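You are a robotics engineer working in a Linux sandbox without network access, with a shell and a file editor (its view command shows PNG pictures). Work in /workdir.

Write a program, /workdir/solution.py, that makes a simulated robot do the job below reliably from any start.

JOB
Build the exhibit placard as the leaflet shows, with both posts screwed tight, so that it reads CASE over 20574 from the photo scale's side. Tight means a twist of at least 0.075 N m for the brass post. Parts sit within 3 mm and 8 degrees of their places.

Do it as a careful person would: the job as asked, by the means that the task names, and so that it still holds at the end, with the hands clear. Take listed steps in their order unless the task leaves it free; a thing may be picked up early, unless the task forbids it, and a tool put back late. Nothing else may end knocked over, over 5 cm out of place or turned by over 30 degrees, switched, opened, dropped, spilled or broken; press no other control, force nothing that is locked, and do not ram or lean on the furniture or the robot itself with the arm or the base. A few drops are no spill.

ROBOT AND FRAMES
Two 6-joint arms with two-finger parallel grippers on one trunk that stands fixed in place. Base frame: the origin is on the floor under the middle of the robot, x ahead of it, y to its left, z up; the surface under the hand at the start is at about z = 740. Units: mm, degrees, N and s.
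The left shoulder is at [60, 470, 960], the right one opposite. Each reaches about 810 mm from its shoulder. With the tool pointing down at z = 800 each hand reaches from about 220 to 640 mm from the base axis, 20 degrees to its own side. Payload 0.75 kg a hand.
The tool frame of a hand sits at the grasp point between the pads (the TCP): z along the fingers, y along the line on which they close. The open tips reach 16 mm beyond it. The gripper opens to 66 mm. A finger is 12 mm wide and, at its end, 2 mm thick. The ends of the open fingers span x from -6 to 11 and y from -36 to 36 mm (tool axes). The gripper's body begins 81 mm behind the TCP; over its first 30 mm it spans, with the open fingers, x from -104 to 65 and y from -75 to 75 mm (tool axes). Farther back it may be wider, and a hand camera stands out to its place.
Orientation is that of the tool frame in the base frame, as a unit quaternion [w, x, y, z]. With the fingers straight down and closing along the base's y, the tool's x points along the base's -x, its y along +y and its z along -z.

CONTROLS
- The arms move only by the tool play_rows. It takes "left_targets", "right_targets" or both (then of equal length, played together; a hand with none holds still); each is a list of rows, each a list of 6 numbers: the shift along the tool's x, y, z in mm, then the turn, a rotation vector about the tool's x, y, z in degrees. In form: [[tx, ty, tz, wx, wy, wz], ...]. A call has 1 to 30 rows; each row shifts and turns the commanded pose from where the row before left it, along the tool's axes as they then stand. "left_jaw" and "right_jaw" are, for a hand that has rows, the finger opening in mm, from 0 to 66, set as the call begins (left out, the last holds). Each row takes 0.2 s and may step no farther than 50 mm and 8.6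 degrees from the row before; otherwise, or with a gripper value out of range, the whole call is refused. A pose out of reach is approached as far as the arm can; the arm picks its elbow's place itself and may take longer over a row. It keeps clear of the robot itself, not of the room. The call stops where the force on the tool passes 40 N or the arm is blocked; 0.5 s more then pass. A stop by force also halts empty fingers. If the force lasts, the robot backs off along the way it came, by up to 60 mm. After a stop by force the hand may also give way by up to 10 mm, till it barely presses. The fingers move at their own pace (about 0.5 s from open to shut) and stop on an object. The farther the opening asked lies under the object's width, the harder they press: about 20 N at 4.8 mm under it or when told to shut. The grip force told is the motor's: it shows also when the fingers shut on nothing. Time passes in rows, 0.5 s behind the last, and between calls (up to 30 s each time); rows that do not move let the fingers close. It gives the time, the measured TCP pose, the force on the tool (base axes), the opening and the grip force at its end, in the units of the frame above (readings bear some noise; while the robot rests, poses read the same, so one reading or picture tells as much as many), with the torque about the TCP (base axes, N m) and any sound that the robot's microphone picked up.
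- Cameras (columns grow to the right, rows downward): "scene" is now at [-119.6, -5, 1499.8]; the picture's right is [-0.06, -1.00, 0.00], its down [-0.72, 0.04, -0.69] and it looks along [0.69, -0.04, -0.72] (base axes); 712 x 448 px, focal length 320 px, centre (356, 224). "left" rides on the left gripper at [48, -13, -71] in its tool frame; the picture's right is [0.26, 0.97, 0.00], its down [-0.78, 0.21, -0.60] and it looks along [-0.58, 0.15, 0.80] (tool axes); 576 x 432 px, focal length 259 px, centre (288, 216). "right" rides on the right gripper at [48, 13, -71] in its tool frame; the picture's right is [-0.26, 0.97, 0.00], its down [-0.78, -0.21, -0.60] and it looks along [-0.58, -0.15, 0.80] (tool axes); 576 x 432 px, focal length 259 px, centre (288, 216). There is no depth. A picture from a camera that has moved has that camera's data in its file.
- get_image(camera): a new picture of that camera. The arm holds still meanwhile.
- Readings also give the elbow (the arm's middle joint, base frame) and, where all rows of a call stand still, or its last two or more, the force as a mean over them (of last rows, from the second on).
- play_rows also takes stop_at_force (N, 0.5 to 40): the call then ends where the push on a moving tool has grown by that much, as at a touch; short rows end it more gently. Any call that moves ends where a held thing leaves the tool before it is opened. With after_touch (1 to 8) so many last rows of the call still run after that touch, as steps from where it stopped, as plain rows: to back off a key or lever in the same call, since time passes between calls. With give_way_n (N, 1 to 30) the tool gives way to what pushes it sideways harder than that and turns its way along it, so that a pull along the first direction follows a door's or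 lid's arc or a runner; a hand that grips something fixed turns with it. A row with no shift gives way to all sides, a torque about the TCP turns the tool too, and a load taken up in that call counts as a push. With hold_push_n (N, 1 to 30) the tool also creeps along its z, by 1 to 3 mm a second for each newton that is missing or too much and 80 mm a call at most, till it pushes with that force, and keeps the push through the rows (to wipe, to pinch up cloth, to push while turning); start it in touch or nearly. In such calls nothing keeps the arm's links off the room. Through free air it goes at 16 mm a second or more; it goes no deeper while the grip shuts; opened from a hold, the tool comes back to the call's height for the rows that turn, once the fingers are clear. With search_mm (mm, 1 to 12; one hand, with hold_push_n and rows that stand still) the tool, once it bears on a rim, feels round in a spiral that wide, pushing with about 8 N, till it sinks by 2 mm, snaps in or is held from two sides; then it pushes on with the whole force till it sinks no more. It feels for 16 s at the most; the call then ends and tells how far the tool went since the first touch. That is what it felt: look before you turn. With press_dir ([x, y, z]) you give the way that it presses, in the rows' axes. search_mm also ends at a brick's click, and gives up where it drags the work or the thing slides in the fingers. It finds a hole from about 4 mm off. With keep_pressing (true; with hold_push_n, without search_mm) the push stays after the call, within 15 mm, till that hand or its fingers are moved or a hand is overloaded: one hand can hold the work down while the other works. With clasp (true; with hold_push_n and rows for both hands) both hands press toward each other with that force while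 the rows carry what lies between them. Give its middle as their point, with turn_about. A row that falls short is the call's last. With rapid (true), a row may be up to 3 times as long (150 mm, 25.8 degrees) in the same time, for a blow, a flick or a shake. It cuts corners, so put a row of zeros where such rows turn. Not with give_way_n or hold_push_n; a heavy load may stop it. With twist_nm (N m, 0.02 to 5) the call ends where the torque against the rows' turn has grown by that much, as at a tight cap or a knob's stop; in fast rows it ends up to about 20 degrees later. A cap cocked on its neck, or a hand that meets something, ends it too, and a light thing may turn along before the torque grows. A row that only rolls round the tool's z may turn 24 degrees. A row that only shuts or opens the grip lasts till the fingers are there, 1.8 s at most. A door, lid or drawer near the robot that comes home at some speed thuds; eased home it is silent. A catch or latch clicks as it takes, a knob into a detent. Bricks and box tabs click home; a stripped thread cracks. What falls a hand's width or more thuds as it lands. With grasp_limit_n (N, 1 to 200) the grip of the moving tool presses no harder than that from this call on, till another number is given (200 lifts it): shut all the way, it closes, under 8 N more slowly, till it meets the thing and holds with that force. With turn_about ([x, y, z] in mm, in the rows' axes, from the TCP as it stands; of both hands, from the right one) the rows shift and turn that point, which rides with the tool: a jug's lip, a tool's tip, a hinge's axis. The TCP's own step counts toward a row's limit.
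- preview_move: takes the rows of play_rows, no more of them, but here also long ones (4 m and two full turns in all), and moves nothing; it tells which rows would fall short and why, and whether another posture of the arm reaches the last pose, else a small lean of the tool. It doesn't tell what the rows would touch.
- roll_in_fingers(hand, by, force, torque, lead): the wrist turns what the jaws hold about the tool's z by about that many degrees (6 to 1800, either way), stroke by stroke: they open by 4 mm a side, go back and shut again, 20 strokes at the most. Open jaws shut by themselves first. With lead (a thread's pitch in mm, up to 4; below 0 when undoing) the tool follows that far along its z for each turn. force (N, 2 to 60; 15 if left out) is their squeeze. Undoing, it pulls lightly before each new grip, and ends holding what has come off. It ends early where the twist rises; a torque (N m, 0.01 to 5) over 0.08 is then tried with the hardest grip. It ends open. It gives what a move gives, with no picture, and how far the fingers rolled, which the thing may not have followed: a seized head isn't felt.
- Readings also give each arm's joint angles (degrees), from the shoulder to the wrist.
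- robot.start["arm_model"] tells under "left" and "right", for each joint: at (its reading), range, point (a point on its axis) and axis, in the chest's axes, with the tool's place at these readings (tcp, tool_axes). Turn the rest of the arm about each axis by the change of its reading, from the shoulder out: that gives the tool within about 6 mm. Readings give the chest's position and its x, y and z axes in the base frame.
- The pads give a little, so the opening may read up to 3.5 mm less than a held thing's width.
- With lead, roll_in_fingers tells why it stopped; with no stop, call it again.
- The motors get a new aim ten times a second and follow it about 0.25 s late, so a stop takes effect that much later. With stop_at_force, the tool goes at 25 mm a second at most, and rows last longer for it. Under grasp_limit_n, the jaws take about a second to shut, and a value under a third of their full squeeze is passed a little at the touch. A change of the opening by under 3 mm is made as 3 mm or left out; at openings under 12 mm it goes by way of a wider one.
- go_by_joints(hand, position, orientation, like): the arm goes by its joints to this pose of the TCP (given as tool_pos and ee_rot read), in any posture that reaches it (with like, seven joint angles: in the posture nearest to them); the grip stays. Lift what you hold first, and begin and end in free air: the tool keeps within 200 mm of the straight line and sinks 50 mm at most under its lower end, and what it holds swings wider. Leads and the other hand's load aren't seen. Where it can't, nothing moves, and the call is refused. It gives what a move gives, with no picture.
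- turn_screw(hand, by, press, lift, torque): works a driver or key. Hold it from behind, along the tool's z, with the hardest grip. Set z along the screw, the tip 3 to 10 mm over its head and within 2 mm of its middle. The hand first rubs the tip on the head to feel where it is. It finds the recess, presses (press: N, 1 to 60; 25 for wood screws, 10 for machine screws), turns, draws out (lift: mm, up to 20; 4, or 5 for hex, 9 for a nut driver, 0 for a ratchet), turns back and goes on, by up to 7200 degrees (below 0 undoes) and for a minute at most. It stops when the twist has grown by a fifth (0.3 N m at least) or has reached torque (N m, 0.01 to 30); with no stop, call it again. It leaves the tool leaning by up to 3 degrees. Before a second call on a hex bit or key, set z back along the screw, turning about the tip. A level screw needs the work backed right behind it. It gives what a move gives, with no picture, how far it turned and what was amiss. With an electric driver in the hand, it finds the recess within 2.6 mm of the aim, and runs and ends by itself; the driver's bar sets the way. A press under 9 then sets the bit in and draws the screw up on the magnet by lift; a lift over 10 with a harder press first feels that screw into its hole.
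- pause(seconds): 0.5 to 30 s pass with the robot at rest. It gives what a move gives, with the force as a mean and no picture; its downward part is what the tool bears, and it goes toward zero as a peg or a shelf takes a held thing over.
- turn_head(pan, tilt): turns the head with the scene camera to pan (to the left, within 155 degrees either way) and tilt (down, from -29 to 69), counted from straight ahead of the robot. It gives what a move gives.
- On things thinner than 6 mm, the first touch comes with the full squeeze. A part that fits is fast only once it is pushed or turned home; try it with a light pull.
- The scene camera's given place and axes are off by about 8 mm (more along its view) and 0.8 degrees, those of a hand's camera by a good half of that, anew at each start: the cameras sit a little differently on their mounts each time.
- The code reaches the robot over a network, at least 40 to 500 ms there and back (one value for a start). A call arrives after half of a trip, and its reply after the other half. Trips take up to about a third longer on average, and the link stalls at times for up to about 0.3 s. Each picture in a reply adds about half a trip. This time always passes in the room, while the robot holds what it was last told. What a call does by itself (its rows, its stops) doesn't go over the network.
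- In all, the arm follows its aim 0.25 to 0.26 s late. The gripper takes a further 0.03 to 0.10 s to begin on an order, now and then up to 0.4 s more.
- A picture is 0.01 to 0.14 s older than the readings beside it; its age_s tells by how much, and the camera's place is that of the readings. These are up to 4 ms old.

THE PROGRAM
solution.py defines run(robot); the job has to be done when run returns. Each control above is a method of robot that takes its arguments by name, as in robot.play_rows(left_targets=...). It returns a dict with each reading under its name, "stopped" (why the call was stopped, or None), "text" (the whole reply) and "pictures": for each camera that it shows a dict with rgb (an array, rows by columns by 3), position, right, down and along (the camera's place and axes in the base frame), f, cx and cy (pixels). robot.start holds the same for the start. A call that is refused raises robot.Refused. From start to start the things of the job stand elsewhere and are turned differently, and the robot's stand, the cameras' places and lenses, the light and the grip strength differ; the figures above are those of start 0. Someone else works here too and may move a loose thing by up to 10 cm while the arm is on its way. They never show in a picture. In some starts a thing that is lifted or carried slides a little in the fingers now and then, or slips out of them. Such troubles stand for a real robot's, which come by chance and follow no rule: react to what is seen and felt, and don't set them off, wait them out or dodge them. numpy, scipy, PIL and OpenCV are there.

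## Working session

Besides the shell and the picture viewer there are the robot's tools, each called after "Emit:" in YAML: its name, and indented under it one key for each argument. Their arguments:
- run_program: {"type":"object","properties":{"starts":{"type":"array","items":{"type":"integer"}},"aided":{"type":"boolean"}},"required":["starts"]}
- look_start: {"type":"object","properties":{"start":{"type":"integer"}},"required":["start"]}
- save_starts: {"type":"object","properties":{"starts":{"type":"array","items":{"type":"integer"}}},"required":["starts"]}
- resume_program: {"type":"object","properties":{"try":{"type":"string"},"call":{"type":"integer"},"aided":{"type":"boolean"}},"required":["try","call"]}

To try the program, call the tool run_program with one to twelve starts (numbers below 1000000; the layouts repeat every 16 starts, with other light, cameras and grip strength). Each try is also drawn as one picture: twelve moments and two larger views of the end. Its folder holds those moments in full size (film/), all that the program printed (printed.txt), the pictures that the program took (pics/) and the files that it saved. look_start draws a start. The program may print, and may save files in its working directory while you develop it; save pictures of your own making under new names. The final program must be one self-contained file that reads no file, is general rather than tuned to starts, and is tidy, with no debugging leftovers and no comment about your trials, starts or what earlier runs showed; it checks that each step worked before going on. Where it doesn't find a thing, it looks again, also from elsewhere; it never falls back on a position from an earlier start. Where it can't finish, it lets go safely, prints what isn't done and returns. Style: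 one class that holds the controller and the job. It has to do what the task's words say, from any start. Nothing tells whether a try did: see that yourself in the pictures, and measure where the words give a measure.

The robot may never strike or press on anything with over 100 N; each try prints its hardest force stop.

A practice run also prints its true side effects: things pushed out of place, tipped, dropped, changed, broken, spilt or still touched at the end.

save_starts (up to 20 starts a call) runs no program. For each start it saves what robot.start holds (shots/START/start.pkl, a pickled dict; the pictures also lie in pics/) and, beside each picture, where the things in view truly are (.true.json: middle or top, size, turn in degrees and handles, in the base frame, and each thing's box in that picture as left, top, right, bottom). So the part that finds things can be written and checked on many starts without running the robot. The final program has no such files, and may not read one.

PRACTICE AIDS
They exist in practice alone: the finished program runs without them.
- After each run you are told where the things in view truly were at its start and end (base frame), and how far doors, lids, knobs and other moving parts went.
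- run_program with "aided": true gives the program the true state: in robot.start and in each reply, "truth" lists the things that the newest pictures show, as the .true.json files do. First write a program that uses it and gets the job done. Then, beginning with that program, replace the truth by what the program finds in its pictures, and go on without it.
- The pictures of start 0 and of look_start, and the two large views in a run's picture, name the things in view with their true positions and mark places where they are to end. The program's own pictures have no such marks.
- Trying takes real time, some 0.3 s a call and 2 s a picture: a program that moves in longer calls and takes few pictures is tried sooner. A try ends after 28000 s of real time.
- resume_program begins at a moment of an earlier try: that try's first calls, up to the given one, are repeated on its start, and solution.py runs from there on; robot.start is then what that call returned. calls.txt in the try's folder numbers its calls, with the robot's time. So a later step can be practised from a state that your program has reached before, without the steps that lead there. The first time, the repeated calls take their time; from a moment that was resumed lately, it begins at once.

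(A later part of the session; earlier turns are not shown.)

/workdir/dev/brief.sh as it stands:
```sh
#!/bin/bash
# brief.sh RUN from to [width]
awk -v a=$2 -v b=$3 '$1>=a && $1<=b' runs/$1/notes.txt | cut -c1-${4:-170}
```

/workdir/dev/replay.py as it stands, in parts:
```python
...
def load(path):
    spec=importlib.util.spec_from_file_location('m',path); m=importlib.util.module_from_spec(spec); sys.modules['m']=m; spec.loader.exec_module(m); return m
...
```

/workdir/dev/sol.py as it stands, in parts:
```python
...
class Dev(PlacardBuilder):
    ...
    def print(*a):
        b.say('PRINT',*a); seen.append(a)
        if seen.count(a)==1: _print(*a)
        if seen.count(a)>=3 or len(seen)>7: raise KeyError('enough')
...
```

```bash
cd /workdir && cat src/d_state.py
```

```text
# ---------------------------------------------------------------- the controller and the job

Setback = RuntimeError


class PlacardBuilder:
    """Keeps one joint estimate of the arms, cameras and parts, and builds the placard with it."""

    def __init__(self, robot):
        self.robot, self.reading = robot, robot.start
        self.rng = np.random.default_rng(0)
        self.cover = np.zeros((0, 0))
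        self.links, self.arms = [], {}
        self.stand, self.unseen, self.kits, self.area, self.upset = boxes(), boxes(), KITS, WORK_AREA, False
        self.scene = self.new_link(np.eye(4), [5, 5, 9, .6, .6, .6])
        for hand in HANDS:
            shoulder = shift(*np.round(self.reading["chest position"]) + [60, 470 * SIDE[hand], 0])
            tool = self.read_tool(hand)
            given = inv(tool) @ self.given_camera(self.reading["pictures"][hand])
            self.arms[hand] = Record(
                hand=hand, shoulder=shoulder, command=tool, synced=False, held=None, misses=[],
                q=inverse(inv(shoulder) @ tool), trim=np.zeros(6), way=np.zeros(6), gap=OPEN, force=np.zeros(3),
                stand=self.new_link(shift(z=-4) @ shoulder, [4, 4, 4, .6, .6, .6]),
                zero=self.new_link(np.zeros(6), [.8, .8, .8, 2.6, 2.2, 2.2]),
                play=self.new_link(np.eye(4), [.8, .8, .8, .25, .25, .25]),
                mount=self.new_link(given, [3.5, 3.5, 7, .45, .45, .45]))
        self.parts = [Record(kind=kind, shape=SHAPES[kind], parent=None, link=self.new_link(np.eye(4), np.zeros(6)),
                             found=False, measured=False, placed=False, astray=False, marks=0, looks=0,
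                             failures=0, turned=0, twist=0)
                      for kind in SHAPES for _ in range(COUNTS.get(kind, 1))]
        self.base = self.parts[0]

    # ------------------------------------------------------------ the estimate

    def new_link(self, value, sigmas):
        """Adds six unknowns to the estimate: a pose, or the zero errors of an arm's joints."""
        first = len(self.cover)
        link = Record(value=value, slot=slice(first, first + 6), sigmas=np.array(sigmas, float))
        self.cover = np.pad(self.cover, (0, 6))
        self.cover[link.slot, link.slot] = np.diag(link.sigmas ** 2)
        self.links.append(link)
        return link

    def loosen(self, link, sigmas, keep=1.):
        """Makes a link less certain; `keep` is the share of its old error that remains."""
        self.cover[link.slot] *= keep
        self.cover[:, link.slot] *= keep
        self.cover[link.slot, link.slot] += np.diag(np.square(sigmas)) if np.ndim(sigmas) == 1 else sigmas

    def through(self, start, link):
        """Extends a pose, with its slopes in the unknowns, by one link."""
        T, slopes = start[0] @ link.value, start[1].copy()
        slopes[:, link.slot] += adjoint(T)
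        return T, slopes

    def locate(self, thing):
        """The world pose of an arm's tool, a part or the world (None), with its slopes."""
        if thing is None:
            return np.eye(4), np.zeros((6, len(self.cover)))
        if not hasattr(thing, "hand"):
            return self.through(self.locate(thing.parent), thing.link)
        stand, slopes = self.through(self.locate(None), thing.stand)
        q = thing.q + thing.zero.value
        tool = stand @ forward(q)
        slopes[:, thing.zero.slot] = adjoint(tool) @ joint_slopes(q)
        return self.through((tool, slopes), thing.play)

    def where(self, thing):
        return self.locate(thing)[0]

    def camera(self, view):
        if view.arm:
            return self.through(self.locate(view.arm), view.arm.mount)
        return self.through((view.given, self.locate(None)[1]), self.scene)

    @staticmethod
    def relative(frame, thing):
        """A located thing's pose from a located frame, with the slopes of a twist of the thing."""
        return inv(frame[0]) @ thing[0], adjoint(inv(thing[0])) @ (thing[1] - frame[1])

    def learn(self, slopes, weight, pull, floor):
        """Takes in a measured twist, given by its normal equations, with `floor` as its least covariance."""
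        spread = self.cover @ slopes.T
        gain = spread @ np.linalg.inv(np.eye(6) + weight @ (slopes @ spread + floor))
        change = gain @ pull
        self.cover -= gain @ weight @ spread.T
        self.cover = (self.cover + self.cover.T) / 2
        for link in self.links:
            step = change[link.slot]
            link.value = link.value + step if link.value.ndim == 1 else link.value @ twist(step)

    def attach(self, part, parent, T, sigmas):
        """From now on the part rides with `parent`, at about T from it."""
        part.parent, part.link.value = parent, T
        self.loosen(part.link, sigmas, keep=0)

    def levelled(self, part, sigmas):
        """The covariance of a part for errors given in the world's axes."""
        carry = np.kron(np.eye(2), self.where(part)[:3, :3].T) * sigmas
        return carry @ carry.T

    def stand_at(self, part, T, sigmas):
        """From now on the part stands by itself, at about T."""
        self.attach(part, None, T, np.zeros(6))
        self.loosen(part.link, self.levelled(part, sigmas))

    def reframe(self, part, T):
        """Moves a part's frame by a turn that leaves its outline the same."""
        carry, slot = adjoint(inv(T)), part.link.slot
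        self.cover[slot] = carry @ self.cover[slot]
        self.cover[:, slot] = self.cover[:, slot] @ carry.T
        part.link.value = part.link.value @ T

    def every(self, kind):
        return [part for part in self.parts if part.kind == kind]

    # ------------------------------------------------------------ readings

    def read_tool(self, hand):
        w, x, y, z = self.reading[hand + "_ee_rot"]
        return pose(Rotation.from_quat([x, y, z, w]).as_matrix(), self.reading[hand + "_tool_pos"])

    @staticmethod
    def given_camera(picture):
        axes = np.array([picture["right"], picture["down"], picture["along"]]).T
        return pose(Rotation.from_matrix(axes).as_matrix(), picture["position"])

    def read_joints(self, arm):
        """The joint angles that fit both the rounded joint readings and the tool reading."""
        flip = -SIDE[arm.hand]
        q = np.delete(self.reading[arm.hand + "_joint angles"], 2) * [flip, 1, 1, flip, 1, flip]
        slopes, miss = joint_slopes(q), untwist(inv(arm.shoulder @ forward(q)) @ self.read_tool(arm.hand))
        return q + np.linalg.solve(slopes.T @ slopes + 2.5 * np.eye(6), slopes.T @ miss)

    def note_joints(self, arm):
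        """Takes in the readings. What was known of the joints' play fades as they move or take load."""
        q, force = self.read_joints(arm), np.array(self.reading[arm.hand + "_force"])
        keep = np.exp(-norm(q - arm.q) / 40 - max(norm(force - arm.force) - 3, 0) / 80)
        arm.play.value = twist(keep * untwist(arm.play.value))
        self.loosen(arm.play, arm.play.sigmas * np.sqrt(1 - keep ** 2), keep)
        for link in (arm.stand, arm.zero):
            self.loosen(link, link.sigmas * .02 * np.sqrt(1 - keep))
        arm.q, arm.force = q, force

    def call(self, control, **arguments):
        self.reading = getattr(self.robot, control)(**arguments)
        for hand, arm in self.arms.items():
            self.note_joints(arm)
            arm.gap = self.reading[hand + "_finger_gap"]
        return self.reading

    # ------------------------------------------------------------ seeing

    def picture(self, arm=None):
        """A new picture from that arm's camera, or from the scene camera."""
        name = arm.hand if arm else "scene"
        picture = self.robot.get_image(camera=name)["pictures"][name]
        view = Record(arm=arm, image=np.asarray(picture["rgb"], np.float32), f=picture["f"], maps={},
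                      centre=np.array([picture["cx"], picture["cy"]]) - .5, given=self.given_camera(picture),
                      blur=1.1 if arm else .7)
        view.free = np.pad(np.ones(np.array(view.image.shape[:2]) - 8, bool), 4)
        if arm:
            view.inside = view.free.copy()
            view.free &= finger_mask(view, arm.mount.value, arm.gap)
            arm.view = view
        return view

    def arm_solid(self, arm):
        """Boxes round an arm's gripper and forearm as it stands."""
        elbow = arm.stand.value @ link_frames(arm.q + arm.zero.value)[2]
        return joined([moved(self.where(arm), gripper_boxes(arm.hand, arm.gap)), moved(elbow, FOREARM_BOX)])

    def part_solids(self, but=()):
        return joined(moved(self.where(part), part.shape.solid) for part in self.parts
                      if part.found and not any(part is other for other in but))

    def screened(self, view, part, eyes, points):
        """For each eye, which points of a part lie behind another part or the other arm."""
        holder = [other for other in self.parts if other.found and (other is part.parent or other.kind == "block")]
        screens = joined([self.part_solids(but=[part] + holder)]
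                         + [self.arm_solid(arm) for arm in self.arms.values() if arm is not view.arm])
        seat = joined([moved(self.where(other), other.shape.solid) for other in holder if other is not part]
                      + [self.stand])
        return [hidden(eye, points, screens, 1.5) | hidden(eye, points, seat, -.3) for eye in eyes]

    def match(self, view, T, edges, cover):
        """The best fit of edges that are expected at T from the camera, or None."""
        points, _, normals, shown = project(view, T, edges)
        if shown.sum() < 12:
            return None
        slopes = edge_slopes(view, T, points[shown], normals[shown])
        doubt = np.sqrt(np.percentile(np.einsum("ni,ij,nj->n", slopes, cover, slopes), 85))
        fits = [fit_edges(view, T, edges, cover, np.zeros(6), (6, 4, 3, 2))]
        if doubt > 2 or not fits[0] or fits[0].share < .7:
            starts = search(view, T, edges, cover, self.rng, 3000 if doubt > 8 else 800)
            fits += [fit_edges(view, T, edges, cover, start, (4, 3, 2, 2)) for start in starts[[0, 3, 9]]]
        fits = [fit for fit in fits if fit and fit.count >= 12]
        most = max([fit.count for fit in fits], default=1)
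        return max(fits, key=lambda fit: fit.share + .3 * fit.count / most - .004 * fit.surprise, default=None)

    def open_edges(self, view, part, T):
        """Those edges of a part at T that nothing hides from a camera."""
        edges = part.shape.edges
        return edges[~self.screened(view, part, [self.camera(view)[0][:3, 3]], apply(T, edges[:, :3]))[0]]

    def track(self, view, part, need=.55, stray=None, within=None):
        """Measures a part in a picture. True if it is there, False if not, None if out of sight.

        `stray` is the covariance of a sudden shift that the part may have had since it was last seen,
        and `within` that of where it lies in this picture, if that is known.
        """
        T, slopes = self.relative(self.camera(view), self.locate(part))
        edges = self.open_edges(view, part, self.where(part))
        if project(view, T, edges)[3].sum() < 20:
            return None
        sight = np.r_[inv(T)[:3, 3], 0, 0, 0] * part.shape.depth_doubt
        nod = np.r_[0, 0, 0, unit(np.cross(Z, sight[:3]))] * (5 if part.kind == "post" else 0)
        floor = (np.diag([.15, .15, .15, .1, .1, .1]) ** 2 * max(1, norm(T[:3, 3]) / 200) ** 2
                 + np.outer(sight, sight) + np.outer(nod, nod))
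        cover = floor + (slopes @ self.cover @ slopes.T if within is None else within)
        fit = self.match(view, T, edges, cover)
        if fit and (fit.share < need or fit.surprise > 45):
            fit = None
        if stray is not None and (not fit or fit.share < .9):
            wide = self.match(view, T, edges, cover + stray)
            if wide and wide.count >= 34 and wide.share > (fit.share + .07 + 3 / wide.count if fit else need + .15):
                self.loosen(part.link, stray)
                fit = wide
        if fit:
            # The hand that holds the title sees it end on, and can't tell how it lies lengthwise.
            blind = 20 * bool(view.arm and view.arm is part.parent and part.kind == "title")
            self.learn(slopes, fit.weight, fit.pull, floor + np.diag([blind, 0, 0, 0, 0, 0]) ** 2)
            if part.kind in TILES and view.arm:
                self.read_marks(view, part, T @ twist(fit.change))
            part.measured |= bool(view.arm and within is None and fit.share > .72 and fit.count > .3 * len(part.shape.edges))
        return bool(fit)

    def relocate(self, view, part, need=.5):
        """Tracks a part that may have been nudged."""
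        return self.track(view, part, need, self.levelled(part, NUDGED))

    def lengthwise(self, view, part, shifts):
        """How well a long part fits a picture at some shifts along its length, in which its sides look alike."""
        back, leeway = inv(self.camera(view)[0]), np.diag([3, 1, 1, 1, .5, .5]) ** 2
        return np.array([fit_score(view, back @ T, self.open_edges(view, part, T), leeway)
                         for T in self.where(part) @ shift(shifts)])

    def has_slid(self, view, part):
        """Whether a long part fits a picture better farther along its length."""
        if part.kind not in BARS and part is not self.base:
            return False
        shifts = np.arange(-112, 113, 4)
        scores = self.lengthwise(view, part, shifts)
        return scores[abs(shifts) > 10].max() > max(scores[abs(shifts) < 10].max(), 0) + 12

    def find_fingers(self, arm):
        """Finds the camera's true place on the gripper from the outline of the fingers."""
        view = self.picture(arm)
        view.free = view.inside
        T, slopes = self.relative(self.camera(view), self.locate(arm))
        fit = self.match(view, T, finger_edges(arm.gap), slopes @ self.cover @ slopes.T + .01 * np.eye(6))
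        found = fit is not None and fit.share > .7
        if found:
            self.learn(slopes, fit.weight, fit.pull, .05 ** 2 * np.eye(6))
        return found

    def workable(self, points):
        return ((points[:, :2] > self.area[0]) & (points[:, :2] < self.area[1])).all(1)

    def discover(self, view, open_pixels, shape, rests, tumbled=False, count=16000):
        """The pose at which a picture best bears out a shape on pixels of its colour, and how well it does.

        The shape lies on the table in one of the rests, or if `tumbled` askew on or against other things.
        """
        camera, draw = self.camera(view)[0], self.rng
        standing = joined([DESK] + [moved(self.where(part), part.shape.solid) for part in self.parts
                                    if part.found and part.parent is None and part.kind != "block"])
        frames, halves = shape.solid
        boxed = np.arange(40) % len(frames)
        inner = frames[boxed] @ shift(*(draw.permuted(np.linspace([-.85] * 3, .85, 40), axis=0) * halves[boxed]).T)
        inner, edges, length = inner[:, :3, 3], some_edges(shape.edges, draw), abs(inner[:, 0, 3]).max()

        def colour_merit(poses):
            filled = look_up(open_pixels, pixels(view, apply(inv(camera) @ poses, inner))).mean(1)
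            filled *= self.workable(poses[:, :3, 3])
            k = filled > .2
            filled[k] *= ((clearance(poses[k, None] @ frames, halves, standing, 0.) > -6)
                          & ~hidden(camera[:3, 3], apply(poses[k], inner.mean(0)) + 12 * Z, joined([standing, self.kits])))
            return np.minimum(filled / shape.fill, .8 + .2 * filled)

        rays = (np.argwhere(open_pixels)[:, ::-1] - view.centre) / view.f @ camera[:3, :2].T + camera[:3, 2]
        rays /= np.minimum(rays[:, 2:], -.05)
        rays = rays[self.workable(camera[:3, 3] + rays * (TABLE + 30 - camera[2, 3]))]
        if len(rays) < 12:
            return None, 0
        poses = turn(Z, draw.uniform(0, 360, count)) @ draw.choice(rests, count)
        if tumbled:
            lean = turn(Z, draw.uniform(0, 360, count)) @ turn(X, draw.uniform(0, 1, count) ** 2 * 50)
            poses = shift(z=draw.uniform(0, 1, count) ** 2 * 90) @ lean @ poses
        shown = (poses @ shift(*draw.choice(inner, count).T))[:, :3, 3]
        spots = camera[:3, 3] + draw.choice(rays, count) * (TABLE + shown[:, 2:] - camera[2, 3])
        poses = shift(*(spots - shown).T[:2], TABLE) @ poses
        poses = poses[colour_merit(poses) > .45][:2500, None]
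        if not len(poses):
            return None, 0
        rounds = ((9, 1, 100), (7, 1, 50), (7, .7, 30), (5, .5, 16), (5, .4, 8), (3, .25, 4))
        for spread, scatter, kept in [*np.repeat(rounds, 1 + 2 * tumbled, 0), (3, 0, 1)]:
            flat = poses.reshape(-1, 4, 4)
            merit = (edge_support(view, inv(camera) @ flat, edges, int(spread)) * colour_merit(flat)).reshape(len(poses), -1)
            best = poses[np.arange(len(poses)), merit.argmax(1)][np.argsort(-merit.max(1))[:int(kept)], None]
            size = (len(best), max(12, 400 // int(kept)))
            x, y, spin, slide, near, pitch, roll = draw.normal(size=(7, *size)) * draw.uniform(.1, 1, size) * scatter
            spin = spin * 600 / (norm(halves).max() + 10) + 180 * (draw.random(size) < .15)
            middle = apply(best, inner.mean(0))
            jolt = shift(7 * x, 7 * y) @ turn(Z, spin)
            if tumbled:
                nearer = unit(camera[:3, 3] - middle) * near[..., None] * 15
                jolt = pose(place=nearer) @ jolt @ turn(X, 12 * roll) @ turn(Y, 12 * pitch)
            jolted = pose(place=middle) @ jolt @ pose(place=-middle) @ best
            poses = np.concatenate([best, jolted @ shift(slide * length * .7 * (shape is not BARE_POST))], 1)
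        return best[0, 0], merit.max()

    def best_guess(self, view, open_pixels, missing):
        """Where a picture shows one of some like parts, or a pair of them: shape, pose and whether tumbled."""
        kind = missing[0].kind
        usual, loose = (POST_PAIR if kind == "post" and missing[1:] else SHAPES[kind],
                        BARE_POST if kind == "post" else SHAPES[kind])
        ways = [(usual, usual.rests[:1], False), (loose, loose.rests[1:], False), (loose, loose.rests, True)]
        ways = ways[:1 if not self.upset or len(loose.rests) == 1 else 3 if view.arm else 2]
        poses, merits = zip(*[self.discover(view, open_pixels, *way) for way in ways])
        best = np.argmax(np.array(merits) - [0, .03, .09][:len(ways)])
        return ways[best][0], poses[best] if merits[best] > .45 else None, ways[best][2]

    def find_missing(self, view):
        """Looks in a picture for the parts whose places aren't known."""
        back = inv(self.camera(view)[0])
        spots = pixels(view, apply(back, np.stack(grid(*np.linspace(*self.area, 40).T, [TABLE]), -1)))
        spots = spots[look_up(view.free, spots)]
        for kind, usual in SHAPES.items() if len(spots) > 20 else ():
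            missing = [part for part in self.every(kind) if not part.found]
            if not missing or view.arm and kind in SCENERY:
                continue
            # What fell may lie on the base or the block; otherwise just the things of a like colour are left out.
            known = [moved(self.where(other), other.shape.solid) for other in self.parts if other.found and (
                other.kind not in ("base", "block") if self.upset and view.arm
                else other.shape.edges[0, 12] == usual.edges[0, 12])]
            taken = joined(known + [self.arm_solid(arm) for arm in self.arms.values() if arm is not view.arm])
            open_pixels = coloured(view, usual.colour, np.median(look_up(view.image, spots), 0))
            open_pixels &= view.free & ~shadow(view, moved(back, taken))
            for _ in range(len(missing) + 2):
                shape, T, tumbled = self.best_guess(view, open_pixels, missing)
                if T is None:
                    break
                for part, x in zip(missing, (-PAIR, PAIR) if shape is POST_PAIR else [0]):
                    part.shape = usual if shape is POST_PAIR else shape
                    self.adopt(view, part, T @ shift(x), tumbled)
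                missing = [part for part in missing if not part.found]
                if not missing:
                    break
                open_pixels &= ~shadow(view, moved(back @ T, shape.solid))

    def adopt(self, view, part, T, tumbled):
        """Takes a discovered pose as a part's, if the part's edges fit there."""
        block, eye = self.every("block")[0], self.camera(view)[0][:3, 3]
        on_block = block.found and (abs(apply(inv(self.where(block)), T[:3, 3])[:2]) < (85, 75)).all()
        if part.kind in TILES and on_block and not tumbled:
            T = shift(*(eye - T[:3, 3]) * (7 if tilt(T) < 30 else 16) / (eye[2] - T[2, 3])) @ T
        lean = 20 if tumbled else 2 if part.kind == "post" else .1
        height = 20 if tumbled else 1.5 if on_block else .2
        part.measured, part.marks, part.looks, part.astray = False, 0, int(bool(view.arm)), self.upset
        self.stand_at(part, T, [30, 30, height, lean, lean, 15])
        sight = np.r_[apply(inv(T), eye), 0, 0, 0] * .05
        within = self.levelled(part, [4, 4, 2, 1, 1, 4]) + tumbled * (np.outer(sight, sight) + 12 * np.eye(6))
        part.found = bool(self.track(view, part, .7 if view.arm else .5, within=within))
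        if part is self.base and part.found and not self.upset:
            self.kits, self.area = moved(shift(y=T[1, 3]), KITS), WORK_AREA + [0, T[1, 3]]

    def weigh_bar(self, view, bar):
        """Adds what a picture tells of which way up a bar lies, and rights its frame."""
        centre = bar.shape.solid[0][0]
        flip, T = centre @ turn(X, 180) @ inv(centre), inv(self.camera(view)[0]) @ self.where(bar)
        bar.marks += np.subtract(*[fit_score(view, way, bar.shape.edges, np.eye(6)) for way in (T, T @ flip)])
        if bar.marks < 0:
            self.reframe(bar, flip)
            bar.marks = -bar.marks

    def read_marks(self, view, tile, T):
        """Adds what a picture tells of a tile's glyph, for each way round that the tile may be."""
        glyphs, eye = TEXT[tile.kind], self.camera(view)[0][:3, 3]
        tile.marks = tile.marks + np.zeros((len(glyphs), len(FLIPS)))
        across, down = np.meshgrid(np.arange(-15.5, 16) / 24, np.arange(-15.5, 16) / 24)
        for (k, flip), (middle, right, up, size) in itertools.product(enumerate(FLIPS), MARKS):
            points = apply(T @ flip, middle + size * (across[..., None] * right - down[..., None] * up))
            core, sight = points[5:27:3, 5:27:3].reshape(-1, 3), apply(T @ flip, middle)
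            facing = -unit(sight) @ (T @ flip)[:3, :3] @ np.cross(right, up)
            weight = min((facing * size * view.f / norm(sight) - 7) / 10, 1)
            if weight <= 0 or facing < .2 or not look_up(view.free, pixels(view, core)).all():
                continue
            if self.screened(view, tile, [eye], apply(self.camera(view)[0], core))[0].any():
                continue
            grey = np.log(sample(view.image, pixels(view, points))[..., :2].mean(-1) + 10)
            likeness = np.array([cv2.matchTemplate(grey, glyph_image(glyph), cv2.TM_CCOEFF_NORMED).max()
                                 for glyph in glyphs])
            contrast = np.ptp(np.percentile(grey[5:-5, 7:-7], (8, 92)))
            if likeness.max() > .55 and contrast > .3:
                tile.marks[:, k] += weight * (likeness - .45)
            elif contrast < .5:
                tile.marks[:, k] -= .4 * weight

    def read_row(self, kind):
        """Gives each tile of a kind its place in the text, the flip that rights it, and how sure those are."""
        tiles = self.every(kind)
        marks = np.array([tile.marks + np.zeros((len(tiles), len(FLIPS))) for tile in tiles])
        marks[[not tile.astray for tile in tiles], :, 2:] = -9
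        orders = np.array(list(itertools.permutations(range(len(tiles)))))
        totals = marks.max(2)[np.arange(len(tiles)), orders].sum(1)
        for i, (tile, place) in enumerate(zip(tiles, orders[totals.argmax()])):
            second, first = np.sort(marks[i, place])[-2:]
            tile.place, tile.flip = place, marks[i, place].argmax()
            tile.sureness = min(first - second, totals.max() - totals[orders[:, i] != place].max(), first + .1)
        return sorted(tiles, key=lambda tile: tile.place)
```

```bash
cd /workdir && cat > /tmp/mv.py <<'EOF'
import sys,pickle,numpy as np
# prints every truth change > 4 mm of things not near a hand
run=sys.argv[1]; names=sys.argv[2].split(','); a,b=int(sys.argv[3]),int(sys.argv[4])
start,log=pickle.load(open(f'/workdir/runs/{run}/log.pkl','rb'))
last=None
for i,(n,arg,r) in enumerate(log):
    if not a<=i+1<=b: continue
    T=[(t['name'][:6],tuple(np.round(t['centre']).astype(int).tolist()),round(t['yaw'])) for t in r.get('truth',[]) if any(k in t['name'] for k in names)]
    if T and T!=last: print(i+1,T); last=T
EOF
python3 /tmp/mv.py 026_start76 rail 1 590; dev/brief.sh 026_start76 560 572
python3 /tmp/mv.py 026_start77 scale 1 925; dev/brief.sh 026_start77 905 912
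python3 /tmp/mv.py 026_start84 base 600 830; dev/brief.sh 026_start84 752 800 | grep -v "track s"
python3 /tmp/mv.py 026_start88 rail 1 520; dev/brief.sh 026_start88 500 508;  python3 /tmp/mv.py 026_start88 title 1 725; dev/brief.sh 026_start88 705 713
```

```text
1 [('letter', (341, -33, 749), -89)]
528 [('letter', (315, -81, 749), -89)]
586 [('letter', (314, -81, 749), -89)]
587 [('letter', (315, -81, 807), -89)]
589 [('letter', (314, -85, 808), -89)]
590 [('letter', (345, -62, 954), -3)]
561 >> confirm ('number', 13) t=1233
562    track r number 13 True  1.00 n43 s3 [ 0.4 -1.8 -0.1 -1.1  0.2  0.6]
562    truth [458.0, -88.0, 777.0] yaw -89.0 tilt 0 [752.0, 802.0] est [453.24 -79.95 777.15] -88 1
562 PUT number [-0.2  -0.19  0.13 -0.82  0.63  0.53]
562 >> review t=1233
564    track r base 0 True  0.72 n99 s3 [ 1.2  0.5 -0.7 -0.2 -0.2 -0.2] 0.73 n100 s2 [ 1.1  0.6 -1.  -0.3 -0.2 -0.2]
564    track r number 14 True  1.00 n59 s1 [ 0.6 -1.3  0.2  1.1 -0.5  0. ]
564    track r number 15 True  0.98 n59 s1 [-0.6 -0.3 -0.7  0.6 -0.  -0. ]
564    track r number 16 True  0.95 n59 s1 [-0.6 -1.3  0.7  1.1  0.6  0.2]
566    track r base 0 True  0.67 n103 s1 [ 0.9  0.5  0.3 -0.  -0.2 -0.2] 0.66 n102 s0 [ 0.9  0.5  0.2 -0.1 -0.1 -0.2]
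566    track r number 12 True  0.97 n56 s0 [ 0.6 -0.1 -0.5 -0.2 -0.2  0.1]
566    track r number 13 True  0.97 n61 s1 [ 0.4 -0.6  0.1  1.2 -0.2  0.1]
566    track r number 15 True  1.00 n58 s1 [ 0.4 -1.   1.1  0.6  0.2 -0.1]
566 >> put ('rail', 1) t=1242
566 PLAN rail 1 right w 24 pad [ 0.  0. 15.] lean -14 off 0 take 1.2 give 0.1 
566 >> pick ('rail', 1) t=1242
568    track r rail 1 True STRAYED - 0.69 n125 s15 [ 2.3 27.  -0.2  0.1  0.1 -0.1]
568 PRINT Setback: the rail is not where it was.
568 >> recover t=1248
568 >> survey t=1248
570    track s base 0 True  0.99 n332 s1 [ 0.3  0.4  0.6 -0.2 -0.1  0. ]
570    track s title 2 True  1.00 n333 s1 [-0.3 -0.3 -0.3  0.2 -0.1  0.1]
570    track s leaflet 3 True  0.82 n154 s1 [ 0.2 -1.1  1.3  0.   0.2 -0.1]
570    track s scale 4 True  0.99 n270 s2 [ 0.7 -1.2 -1.2 -0.1  0.1  0. ]
570    track s block 5 True  0.85 n255 s0 [ 0.4 -0.5 -0.8 -0.1  0.2  0. ]
570    track s letter 8 True  0.87 n78 s2 [-1.4  0.7 -1.  -0.1 -0.1 -0.1]
570    track s letter 9 True  0.97 n87 s0 [-0.7  1.7 -2.   0.1 -0.1  0.1]
570    track s letter 10 True  0.72 n65 s1 [-2.4 -1.2 -2.4  0.   0.   0.4]
570    track s letter 11 True  0.93 n84 s0 [-0.5 -0.6  0.8 -0.  -0.1 -0. ]
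570    track s rail 1 True  0.98 n334 s0 [ 0.6  0.8 -0.4  0.1 -0.1  0.3]
570 ADOPT s rail 1 True [309. -74. 740.] -88 0  [0.88 0.72] share 0.98
572    track r rail 1 True  0.98 n316 s0 [-1.7  1.5 -0.  -0.  -0.  -0.1]
572    track r scale 4 True  0.91 n85 s2 [ 1.8 -0.5 -0.4  0.  -0.1  0.2]
1 [('photo ', (328, -306, 748), -126)]
909 [('photo ', (341, -396, 748), -126)]
905    track r title 2 True  0.92 n137 s0 [-0.   0.3  0.5 -0.3 -0.3 -0.2]
905    truth [451.0, -34.0, 884.0] yaw -86.0 tilt 0 [866.0, 902.0] est [451.88 -33.82 884.24] -87 0
905 PUT title [-1.21  0.5   0.19 -0.09 -0.32  0.06]
905 >> put ('scale', 4) t=1749
905 PLAN scale 4 right w 24 pad [ 0.  0. 20.] lean -0 off 0 take 0.0 give 1.6 
905 >> pick ('scale', 4) t=1749
908    track r scale 4 True  1.00 n200 s0 [-0.2 -0.3  0.3 -0.1  0.1 -0.1]
910    track r scale 4 False  - -
910 PRINT Setback: the scale is not where it was.
910 >> recover t=1763
910 >> survey t=1763
912    track s base 0 True  0.98 n318 s1 [ 0.5  0.4  0.3 -0.2  0.  -0. ]
912    track s leaflet 3 True  0.81 n153 s1 [ 0.2 -1.6  1.7  0.1 -0.   0.1]
912    track s block 5 True  0.83 n252 s0 [ 0.2 -0.3 -0.5 -0.   0.1 -0. ]
912    track s scale 4 True  0.99 n268 s0 [ 0.2 -0.2 -0.6  0.   0.3 -0.1]
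912 ADOPT s scale 4 True [ 339. -397.  740.] -126 0  [0.82 0.79] share 0.99
600 [('placar', (528, 55, 754), -92)]
755    track r base 0 True  0.47 n130 s1 [-0.2 -0.2 -0.2  0.1 -0.2 -0. ] 0.50 n138 s2 [-2.3 -0.4 -0.7  0.3 -0.1  0.3]
755    truth [544.0, -41.0, 777.0] yaw -92.0 tilt 0 [752.0, 802.0] est [544.94 -43.37 780.19] -92 1
755 PECK number 3.5 aim [ 0.83 -0.91] hover [ 1.02 -0.72 15.9 ] seen [-1.44  1.16  3.24 -0.02  0.96  0.14] F [-6.1 -4.5  6.4]
757    track r base 0 True  0.66 n168 s0 [ 0.1  0.4 -0.   0.1 -0.  -0. ] 0.66 n170 s0 [ 1.1  0.4  0.   0.1  0.  -0. ]
765    track r base 0 False  0.45 n124 s1 [ 0.  -0.4 -0.3  0.1 -0.1 -0. ] 0.44 n122 s0 [-0.  -0.5 -0.3  0.1 -0.1 -0. ]
765 PRINT Setback: the base is not where it was.
765 >> recover t=1366
767 >> survey t=1369
769 TILES [(8, 'A', '0.43'), (9, 'S', '0.55'), (10, 'C', '0.60'), (11, 'E', '0.29'), (12, '0', '0.66'), (13, '4', '1.33'), (14, '7', '0.82'), (15, '2', '1.06'), (16, '5',
769 >> put ('number', 13) t=1376
769 PLAN number 13 right w 12 pad [ 8. -0. 44.] lean -60 off 0 take 0.0 give 2.8 
773    track r base 0 True  0.85 n144 s0 [-0.4 -0.2 -0.3  0.1  0.  -0. ] 0.84 n142 s0 [-2.  -0.4 -0.6  0.1 -0.  -0.1]
776    track r base 0 True  0.65 n163 s0 [ 0.2 -0.   0.2  0.1 -0.1 -0. ] 0.66 n162 s0 [ 0.5 -0.   0.3  0.1 -0.1 -0. ]
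780    track r base 0 True  0.62 n158 s1 [ 0.6  0.2 -0.2  0.1 -0.   0. ] 0.61 n156 s0 [ 0.8  0.2 -0.2  0.1 -0.1  0. ]
780    truth [545.0, -39.0, 788.0] yaw -92.0 tilt 3 [762.0, 814.0] est [545.62 -42.02 792.18] -92 1
780 PECK number 15.4 aim [0. 0.] hover [ 0.38  0.38 15.97] seen [-2.68  1.47 15.2   0.19  0.75  0.03] F [-3.2 -2.1  6.6]
782    track r base 0 True  0.63 n157 s0 [-0.   0.2  0.3  0.   0.  -0.1] 0.64 n160 s0 [-0.2  0.2  0.2  0.   0.  -0. ]
788    track r base 0 True  0.47 n130 s1 [-0.5 -0.4 -0.1  0.  -0.1  0. ] 0.50 n138 s2 [-3.1 -0.8 -0.7  0.3 -0.   0.5]
788    truth [544.0, -42.0, 778.0] yaw -92.0 tilt 2 [752.0, 804.0] est [545.12 -45.67 781.8 ] -92 1
788 PECK number 5.0 aim [ 1.34 -0.74] hover [ 0.94 -0.29 15.44] seen [ 1.07  1.12  4.82  0.13  0.63 -0.16] F [-6.5 -4.7  6.8]
790    track r base 0 True  0.66 n168 s0 [-0.   0.2 -0.1  0.1  0.  -0. ] 0.67 n169 s0 [ 0.1  0.2 -0.1  0.1  0.  -0. ]
799    track r base 0 False  0.45 n124 s1 [-0.1 -0.4 -0.   0.1 -0.1 -0. ] 0.50 n139 s2 [-2.1 -0.8 -0.5  0.3 -0.   0.3]
799 PRINT Setback: the base is not where it was.
799 >> recover t=1417
1 [('letter', (290, -44, 749), -92)]
506 [('letter', (278, -136, 749), -92)]
500 >> confirm ('number', 13) t=1018
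501    track l number 13 True  1.00 n58 s0 [ 0.3 -0.6 -0.1 -0.2 -0.4  0.3]
501    truth [438.0, 65.0, 777.0] yaw -81.0 tilt 0 [752.0, 802.0] est [437.85  66.94 776.42] -81 1
501 PUT number [ 0.99 -0.03 -0.56 -0.17 -0.53  0.18]
501 >> review t=1018
503    track l base 0 True  0.92 n132 s1 [-0.7  0.4 -0.2 -0.1  0.1 -0. ]
503    track l number 13 True  0.97 n56 s1 [-0.7  0.7 -0.3 -0.1  0.6 -0. ]
503    track l number 14 True  0.98 n52 s1 [-0.5 -1.1  0.   0.6  0.2  0.1]
503    track l number 16 True  0.98 n57 s0 [-0.3 -0.4 -0.   0.3  0.7 -0. ]
505    track l base 0 True  0.95 n174 s1 [-0.3  0.7 -0.6 -0.   0.   0.1]
505    track l number 12 True  0.95 n59 s0 [ 0.1  0.  -0.5 -0.4  0.1  0. ]
505    track l number 13 True  1.00 n58 s0 [-0.  -0.4  0.4  0.2 -0.1  0. ]
505    track l number 15 True  0.98 n57 s0 [-0.3 -0.9  0.1  0.3  0.3  0. ]
505 PLAN title 2 right w 22 pad [22.  0. 25.] lean -35 off 12 take 6.9 give 1.7 station [ 597. -218.  740.] -99 0
505 >> put ('rail', 1) t=1027
505 PLAN rail 1 left w 24 pad [ 0.  0. 15.] lean -0 off 0 take 0.8 give 0.1 
505 >> pick ('rail', 1) t=1027
507    track l rail 1 False  0.11 n27 s10 [ 3.6  1.5  0.1  0.1 -0.3 -0.2] 0.42 n101 s2 [ 3.8  8.9  0.2  0.1  0.  -0. ]
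507 PRINT Setback: the rail is not where it was.
507 >> recover t=1033
507 >> survey t=1033
1 [('title ', (613, -69, 758), -88)]
705    track l letter 9 True  0.83 n48 s0 [-0.3 -0.7  0.1 -0.2  0.1 -0.3]
705    truth [435.0, 89.0, 837.0] yaw -81.0 tilt 0 [812.0, 862.0] est [435.52  90.54 837.8 ] -81 1
705 PUT letter [-0.66 -0.61 -1.27  0.02  0.08 -0.16]
705 >> review t=1366
707    track l base 0 True  0.80 n144 s1 [-0.5  0.4  0.  -0.  -0.1  0. ] 0.82 n148 s0 [-0.6  0.4 -0.  -0.1 -0.2 -0. ]
707    track l letter 9 True  0.97 n56 s8 [ 1.4  4.1 -4.3 -1.6 -0.  -0.2]
707    track l letter 10 True  0.81 n43 s1 [-0.8  0.4 -1.1 -0.2 -0.2 -0.1]
709    track l base 0 True  0.81 n70 s1 [-0.7 -0.  -0.3 -0.1  0.1  0.1] 0.81 n70 s0 [-0.7 -0.1 -0.3 -0.1  0.1  0.1]
709    track l letter 8 True  0.91 n51 s1 [-0.5  0.2 -1.   0.5 -0.   0. ]
709    track l letter 11 True  1.00 n58 s1 [-0.5  1.5 -1.   0.6  0.3  0.1]
709 >> put ('title', 2) t=1374
709 PLAN title 2 right w 22 pad [22.  0. 25.] lean -35 off 12 take 7.0 give 1.7 
709 >> pick ('title', 2) t=1374
712    track r title 2 True  0.77 n137 s1 [-0.5 -0.6  0.2 -0.   0.2 -0.1] 0.79 n141 s0 [-1.8 -0.5  0.2  0.   0.1 -0.2]
712 PRINT Setback: the title is not where it was.
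712 >> recover t=1386
712 >> survey t=1386
```

```bash
cd /workdir && grep -E "PECK|PRINT|PLAN|PUT" runs/026_start84/notes.txt | cut -c1-170 | sed -n 1,60p; dev/brief.sh 026_start84 735 756
```

```text
69 PLAN title 2 left w 22 pad [-22.   0.  25.] lean -21 off 12 take 7.3 give inf station [266. 219. 740.] 91 0
88 PLAN post 6 right w 16 pad [ 0.  0. 45.] lean -30 off 0 take 1.7 give 0.5 
119 PECK post 2.5 aim [0. 0.] hover [ 0.02 -0.18  7.97] seen [-0.38  0.73  2.24 -0.61 -2.24 -0.13] F [-2.7 -2.   5.1]
130 PECK post -1.3 aim [ 0.19 -0.37] hover [ 0.21 -0.45  6.66] seen [ 0.88 -0.12 -1.3  -0.21  0.12 -0.01] F [-7.2 -6.9  6.2]
134 PUT post [  1.    -0.18  -1.23  -0.06  -0.08 119.99]
387 PLAN post 7 right w 11 pad [  0.   0. 118.] lean -50 off 0 take 2.2 give inf station [370.  68. 966.] 60 0
398 PLAN post 7 left w 16 pad [ 0.  0. 45.] lean -40 off 0 take 2.8 give 0.8 
429 PECK post 1.8 aim [0. 0.] hover [-0.48 -0.16  7.56] seen [ 0.27  1.37  1.73  0.    0.42 -0.02] F [-5.6  3.5  7. ]
441 PECK post 1.7 aim [-0.13 -0.68] hover [-1.02 -0.41  6.86] seen [-0.19  1.58  1.66 -0.04  0.11  0.24] F [-2.3  2.9  6.9]
454 PECK post -2.0 aim [-0.04 -1.48] hover [-1.04 -0.57  6.35] seen [-0.29  0.43 -2.02  0.18 -0.3   0.19] F [-9.3  6.   6.8]
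458 PUT post [ -0.77   0.34  -2.27  -0.21   0.19 150.16]
569 PLAN number 12 left w 40 pad [-0. -1. 40.] lean 15 off 0 take 2.0 give 2.0 
595 PECK number -0.6 aim [0. 0.] hover [-0.3   0.88 16.43] seen [ 0.78  0.81 -0.65  0.09 -0.04 -0.2 ] F [-5.9  4.1  9.1]
599 PUT number [ 0.72  0.68 -0.29  0.52 -0.33  0.19]
599 PLAN number 14 left w 12 pad [-9.  0. 43.] lean -40 off 13 take 2.9 give 4.4 
625 PECK number 0.1 aim [0. 0.] hover [ 1.28 -0.05 15.59] seen [ 1.4   0.81 -0.01 -0.08 -0.24 -0.25] F [-7.   4.1  5.9]
629 PUT number [ 0.94  0.77  0.03  0.23 -0.37 -0.14]
629 PLAN number 16 left w 12 pad [ 0.  0. 38.] lean -30 off 13 take 1.8 give 1.9 
651 PECK number 11.7 aim [0. 0.] hover [ 0.28  0.08 16.27] seen [ 3.04 -0.05 11.52  0.05 -0.42 -0.18] F [-11.8   7.    7.5]
661 PECK number 12.3 aim [-1.52  0.02] hover [-3.65 -1.57 14.43] seen [ 6.27  0.03 11.88  0.25 -1.49  0.24] F [-2.1  1.1  8.8]
670 PECK number 11.5 aim [-2.    0.01] hover [-3.45  0.3  13.63] seen [ 0.61  0.   11.4  -0.06 -0.37  0.05] F [-1.6  2.   8.7]
683 PECK number 2.0 aim [-1.42 -0.26] hover [-0.42  1.09 18.3 ] seen [-0.61  0.45  1.93  0.1  -0.31 -0.04] F [-10.4   8.4   8.7]
687 PUT number [-0.61  0.19  2.63  0.58 -0.72 -1.69]
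687 PLAN number 13 left w 12 pad [ 0.  0. 38.] lean -0 off 0 take 0.0 give inf station [396.  15. 740.] -180 0
703 PLAN number 13 left w 12 pad [ 0.  0. 38.] lean -0 off 0 take 0.0 give inf station [267.  10. 740.] -61 0
718 PLAN number 13 right w 12 pad [ 9.  0. 43.] lean -60 off 0 take 3.1 give 4.0 
743 PECK number 3.6 aim [0. 0.] hover [-0.14  0.04 15.33] seen [-1.65  1.82  3.3   0.1   0.84  0.37] F [-6.3 -6.6  7.5]
755 PECK number 3.5 aim [ 0.83 -0.91] hover [ 1.02 -0.72 15.9 ] seen [-1.44  1.16  3.24 -0.02  0.96  0.14] F [-6.1 -4.5  6.4]
765 PRINT Setback: the base is not where it was.
769 PLAN number 13 right w 12 pad [ 8. -0. 44.] lean -60 off 0 take 0.0 give 2.8 
780 PECK number 15.4 aim [0. 0.] hover [ 0.38  0.38 15.97] seen [-2.68  1.47 15.2   0.19  0.75  0.03] F [-3.2 -2.1  6.6]
788 PECK number 5.0 aim [ 1.34 -0.74] hover [ 0.94 -0.29 15.44] seen [ 1.07  1.12  4.82  0.13  0.63 -0.16] F [-6.5 -4.7  6.8]
799 PRINT Setback: the base is not where it was.
812 PLAN number 15 left w 12 pad [ 0.  0. 38.] lean -0 off 0 take 0.0 give inf station [585. 349. 740.] -82 0
829 PLAN number 15 left w 12 pad [-9.  0. 43.] lean -60 off 0 take 3.1 give 3.9 
852 PECK number 11.8 aim [0. 0.] hover [ 0.07  0.4  15.46] seen [-0.48  1.46 11.55  0.09 -0.73  0.17] F [-5.   4.3  9.7]
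863 PECK number 1.2 aim [ 0.24 -0.73] hover [ 0.39 -0.98 15.31] seen [-1.05  0.8   1.11  0.18 -0.17  0.24] F [-8.3  5.7  7.1]
869 PUT number [-1.11 -0.09  0.33  0.11 -0.4   0.04]
869 PLAN number 13 right w 12 pad [ 9.  0. 43.] lean -60 off 0 take 1.8 give 4.0 
891 PECK number 10.2 aim [0. 0.] hover [-0.17  0.16 15.52] seen [-0.11  1.4  10.01 -0.15  0.51 -0.26] F [-7.9 -6.5  7.8]
901 PECK number 10.0 aim [ 0.06 -0.7 ] hover [ 0.27 -0.73 14.51] seen [-0.02  1.41  9.85 -0.17  0.54 -0.29] F [-8.1 -6.8  5.8]
912 PECK number -0.0 aim [ 0.07 -1.4 ] hover [-0.28 -1.64 15.35] seen [ 0.19  0.45 -0.23  0.17  0.62 -0.12] F [-2.7 -3.3  6.8]
919 PUT number [-0.05  0.25 -0.58  0.34 -0.04  0.28]
923 PLAN rail 1 left w 24 pad [ 0.  0. 15.] lean -35 off 0 take 2.0 give 1.5 
957 PECK rail 54.8 aim [0. 0.] hover [-0.91 -0.4  84.17] seen [ 0.72  1.5  54.56  0.02 -0.1  -0.21] F [ 2.5 -0.5  1. ]
968 PECK rail 79.1 aim [-0.36 -0.75] hover [ 0.   -0.72 87.34] seen [-1.15 -0.46 71.5   0.09  3.18 -0.1 ] F [ 3.  -1.3  2.1]
999 PECK rail 0.9 aim [ 0.21 -0.52] hover [ 0.39 -1.   85.95] seen [-0.09  1.4   0.48 -0.25 -0.19 -0.19] F [-2.2  3.8  6. ]
1003 PUT rail [-0.18  1.32  0.59 -0.4  -0.03 -0.25]
1003 PLAN letter 9 left w 12 pad [ 0.  0. 38.] lean -0 off 0 take 0.5 give inf station [417. 160. 740.] -10 0
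1018 PLAN letter 9 left w 12 pad [ 0.  0. 38.] lean -50 off 0 take 1.2 give 1.4 
1044 PECK letter 0.9 aim [0. 0.] hover [-0.91  0.09 14.4 ] seen [ 0.59  0.89  0.78  0.79 -0.31 -0.16] F [-0.2  2.2  6.8]
1048 PUT letter [0.3  0.64 0.6  0.48 0.01 0.3 ]
1048 PLAN letter 10 left w 12 pad [ 0.  0. 38.] lean -20 off 0 take 0.2 give 0.7 
1072 PECK letter -0.7 aim [0. 0.] hover [-0.62 -0.34 14.99] seen [-0.08  0.44 -0.73  0.03 -0.21 -0.07] F [0.1 1.  7.3]
1076 PUT letter [-0.63 -0.06 -0.01  0.3  -1.07  0.78]
1076 PLAN letter 8 left w 12 pad [ 0.  0. 38.] lean -30 off 13 take 2.7 give 1.3 
1103 PECK letter -0.3 aim [0. 0.] hover [ 1.18 -1.57 13.55] seen [ 1.02  0.86 -0.6  -0.16 -0.86  0.48] F [ 2.1  0.1 11.3]
1107 PUT letter [ 0.41  0.43  0.49  0.61 -1.47  0.45]
1107 PLAN letter 11 left w 12 pad [ 0.  0. 38.] lean -40 off 13 take 1.7 give inf station [419.  16. 740.] -88 0
1124 PLAN letter 11 right w 12 pad [ 0.  0. 38.] lean 40 off 0 take 1.5 give 2.3 
743    track r base 0 True  0.46 n127 s1 [-0.4  0.1 -0.4  0.1 -0.2 -0. ] 0.46 n129 s1 [-0.6 -0.  -0.5  0.2 -0.2  0. ]
743    truth [545.0, -41.0, 777.0] yaw -92.0 tilt 1 [752.0, 802.0] est [545.62 -43.16 780.25] -92 1
743 PECK number 3.6 aim [0. 0.] hover [-0.14  0.04 15.33] seen [-1.65  1.82  3.3   0.1   0.84  0.37] F [-6.3 -6.6  7.5]
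745    track r base 0 True  0.68 n171 s0 [-0.  -0.1  0.2  0.   0.   0. ] 0.68 n170 s0 [ 0.3 -0.1  0.3  0.   0.   0. ]
755    track r base 0 True  0.47 n130 s1 [-0.2 -0.2 -0.2  0.1 -0.2 -0. ] 0.50 n138 s2 [-2.3 -0.4 -0.7  0.3 -0.1  0.3]
755    truth [544.0, -41.0, 777.0] yaw -92.0 tilt 0 [752.0, 802.0] est [544.94 -43.37 780.19] -92 1
755 PECK number 3.5 aim [ 0.83 -0.91] hover [ 1.02 -0.72 15.9 ] seen [-1.44  1.16  3.24 -0.02  0.96  0.14] F [-6.1 -4.5  6.4]
```

```bash
cd /workdir && python3 dev/show.py 026_start84 747-765 3 0.9 && cat src/c_pictures.py | sed -n 1,140p
```

```text
[755, 757, 765]
# ---------------------------------------------------------------- pictures

def pixels(view, points):
    """Where points given in the camera's frame lie in its picture."""
    return points[..., :2] / np.maximum(points[..., 2:], 1e-3) * view.f + view.centre


def sample(image, uv):
    flat = uv.reshape(len(uv), -1, 2).astype(np.float32)
    values = cv2.remap(image, flat[..., 0], flat[..., 1], cv2.INTER_LINEAR, borderMode=cv2.BORDER_REPLICATE)
    return values.reshape(uv.shape[:-1] + image.shape[2:])


def look_up(image, uv):
    """The nearest pixels' values; places beyond the picture read as its border."""
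    rows, columns = image.shape[:2]
    return image[np.clip(uv[..., 1] + .5, 0, rows - 1).astype(int), np.clip(uv[..., 0] + .5, 0, columns - 1).astype(int)]


def project(view, T, edges):
    """Edges of a part posed at T from the camera: points, pixels, outward normals, and which show."""
    sight = unit(inv(T)[..., None, :3, 3] - edges[:, :3])
    first = ((sight * edges[:, 6:9]).sum(-1) > .03) | ~edges[:, 6:9].any(1)
    second = (sight * edges[:, 9:12]).sum(-1) > .03
    out = unit(np.cross(edges[:, 3:6], sight)) * np.where(first, 1., -1.)[..., None]
    points = apply(T, edges[:, :3] + edges[:, 13:] * out)
    normals = unit((out @ np.swapaxes(T[..., :3, :3], -1, -2))[..., :2])
    uv = pixels(view, points)
    return points, uv, normals, (first != second) & (points[..., 2] > 15) & look_up(view.free, uv)


def edge_slopes(view, T, points, normals):
    """How far each edge point moves along its normal for a small twist of the part."""
    push = np.c_[normals, -(normals * points[:, :2]).sum(1) / points[:, 2]] * view.f / points[:, 2:]
    return np.c_[push @ T[:3, :3], RAD * np.cross(points - T[:3, 3], push) @ T[:3, :3]]


def find_edges(view, uv, normals, tints, reach):
    """The offset of the best edge along each normal, and how far it can be trusted."""
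    steps = np.arange(-reach - 2.5, reach + 2.6, .5)
    along = np.c_[-normals[:, 1], normals[:, 0]]
    places = (uv[:, None, None] + steps[:, None, None] * normals[:, None, None]
              + np.array([-1., 0, 1])[:, None] * along[:, None, None])
    colours = sample(view.image, places).mean(2)
    level = np.einsum("nsc,nmc->nsm", np.log(colours + 10), TINTS[tints])
    drops = (level[:, 2:-6] - level[:, 6:-2]).max(2)
    drop = drops[:, 1:-1]
    peak = (drop >= drops[:, :-2]) & (drop > drops[:, 2:])
    merit = peak * np.minimum(drop, .25 + .15 * drop) * np.exp(-.5 * (steps[5:-5] / reach) ** 2)
    each, best = np.arange(len(uv)), merit.argmax(1)
    around = colours[each[:, None], best[:, None] + np.arange(11)]
    profile = np.einsum("nsc,nc->ns", around, around[:, 2] - around[:, 8])
    slope = profile[:, :-4] - profile[:, 4:]
    top = slope[:, 1:-1].argmax(1) + 1
    a, b, c = (slope[each, top + k] for k in (-1, 0, 1))
    offset = steps[best + top + 2] + np.clip(.25 * (a - c) / np.minimum(a - 2 * b + c, -1e-6), -.5, .5)
    strength = merit[each, best]
    return offset, (strength > .05) * np.minimum(strength / .2, 1)


def edge_maps(view, tint, spread):
    """For eight directions, how near each pixel is to an edge of that tint that faces that way."""
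    if (tint, spread) not in view.maps:
        level = np.log(cv2.GaussianBlur(view.image, (0, 0), view.blur) + 10) @ TINTS[tint].T
        gx, gy = (-cv2.Sobel(level, cv2.CV_32F, *order) / 8 for order in ((1, 0), (0, 1)))
        size = np.hypot(gx, gy) + 1e-6
        strength = np.clip((size - .015) / .05, 0, 1) * view.free[..., None]
        disc = cv2.getStructuringElement(cv2.MORPH_ELLIPSE, (spread | 1, spread | 1))
        layers = []
        for angle in np.arange(8) * np.pi / 4:
            facing = np.clip(((gx * np.cos(angle) + gy * np.sin(angle)) / size - .75) / .15, 0, 1)
            layer = (255 * strength * facing).astype(np.uint8)
            layer = cv2.dilate(np.maximum(layer[..., 0], layer[..., 1]), disc)
            layers.append(cv2.GaussianBlur(layer, (0, 0), spread / 2.5))
        view.maps[tint, spread] = np.array(layers)
    return view.maps[tint, spread]


def edge_support(view, T, edges, spread):
    """For each pose, the share of the part's edges that the picture bears out."""
    _, uv, normals, shown = project(view, T, edges)
    rows, columns = view.free.shape
    u, v = np.clip(uv[..., 0] + .5, 0, columns - 1).astype(int), np.clip(uv[..., 1] + .5, 0, rows - 1).astype(int)
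    way = np.round(np.arctan2(normals[..., 1], normals[..., 0]) * 4 / np.pi).astype(int) % 8
    support = np.zeros(u.shape)
    for tint in np.unique(edges[:, 12]).astype(int):
        k = edges[:, 12] == tint
        support[:, k] = edge_maps(view, tint, spread)[way[:, k], v[:, k], u[:, k]] / 255
    count = shown.sum(1)
    return (support * shown).sum(1) / (.7 * count + .3 * count.max() + 1)


def some_edges(edges, rng, count=140):
    """A sample of edge points in which a part's short sides count as well as its long ones."""
    way = abs(edges[:, 3:6]).argmax(1)
    return edges[np.argsort(rng.exponential(size=len(edges)) * np.bincount(way)[way])[:count]]


def search(view, T, edges, cover, rng, count=1500):
    """The likeliest twists of a part from T, best first, within the given covariance."""
    edges = some_edges(edges, rng)
    root = np.linalg.cholesky(cover + 1e-6 * np.eye(6))
    guesses, scatter = rng.normal(size=(count, 6)) * 1.25, .45
    for spread in (9, 6, 6, 3, 3):
        merit = edge_support(view, T @ twist(guesses @ root.T), edges, spread) - .006 * norm(guesses) ** 2
        best = guesses[np.argsort(-merit)[:20]]
        guesses = np.vstack([best, np.repeat(best, 20, 0) + rng.normal(size=(400, 6)) * scatter
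                             * rng.uniform(.2, 1, (400, 1))])
        scatter *= .6
    return best @ root.T


def fit_edges(view, T, edges, cover, start, reaches):
    """Draws a part's edges onto the picture's, starting at a twist from the expected pose T."""
    prior, change = np.linalg.inv(cover + 1e-6 * np.eye(6)), np.array(start, float)
    for reach in reaches:
        now = T @ twist(change)
        points, uv, normals, shown = project(view, now, edges)
        if shown.sum() < 10:
            return None
        offset, trust = find_edges(view, uv[shown], normals[shown], edges[shown, 12].astype(int), reach)
        slopes = edge_slopes(view, now, points[shown], normals[shown])
        slopes[:, :3] = slopes[:, :3] @ twist(change)[:3, :3].T
        wanted = offset + slopes @ change
        for share in (.7, .45, .3, .25):
            miss = wanted - slopes @ change
            weights = trust / (1 + (miss / (share * max(reach, 3))) ** 2) ** 2 / (.4 + shown.sum() / 250)
            weight = slopes.T @ (slopes * weights[:, None])
            pull = slopes.T @ (weights * wanted)
            change = np.linalg.solve(weight + prior, pull)
    agrees = (trust > 0) & (abs(wanted - slopes @ change) < 1.2)
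    return Record(change=change, weight=weight, pull=pull, share=agrees.mean(), count=agrees.sum(),
                  surprise=change @ prior @ change, uv=uv[shown], agrees=agrees)


def fit_score(view, T, edges, cover):
    """How many more of a part's edge points a picture bears out than not, near the pose T."""
    fit = fit_edges(view, T, edges, cover, np.zeros(6), (4, 3, 2))
    return 2 * fit.count - len(fit.agrees) if fit else 0
```

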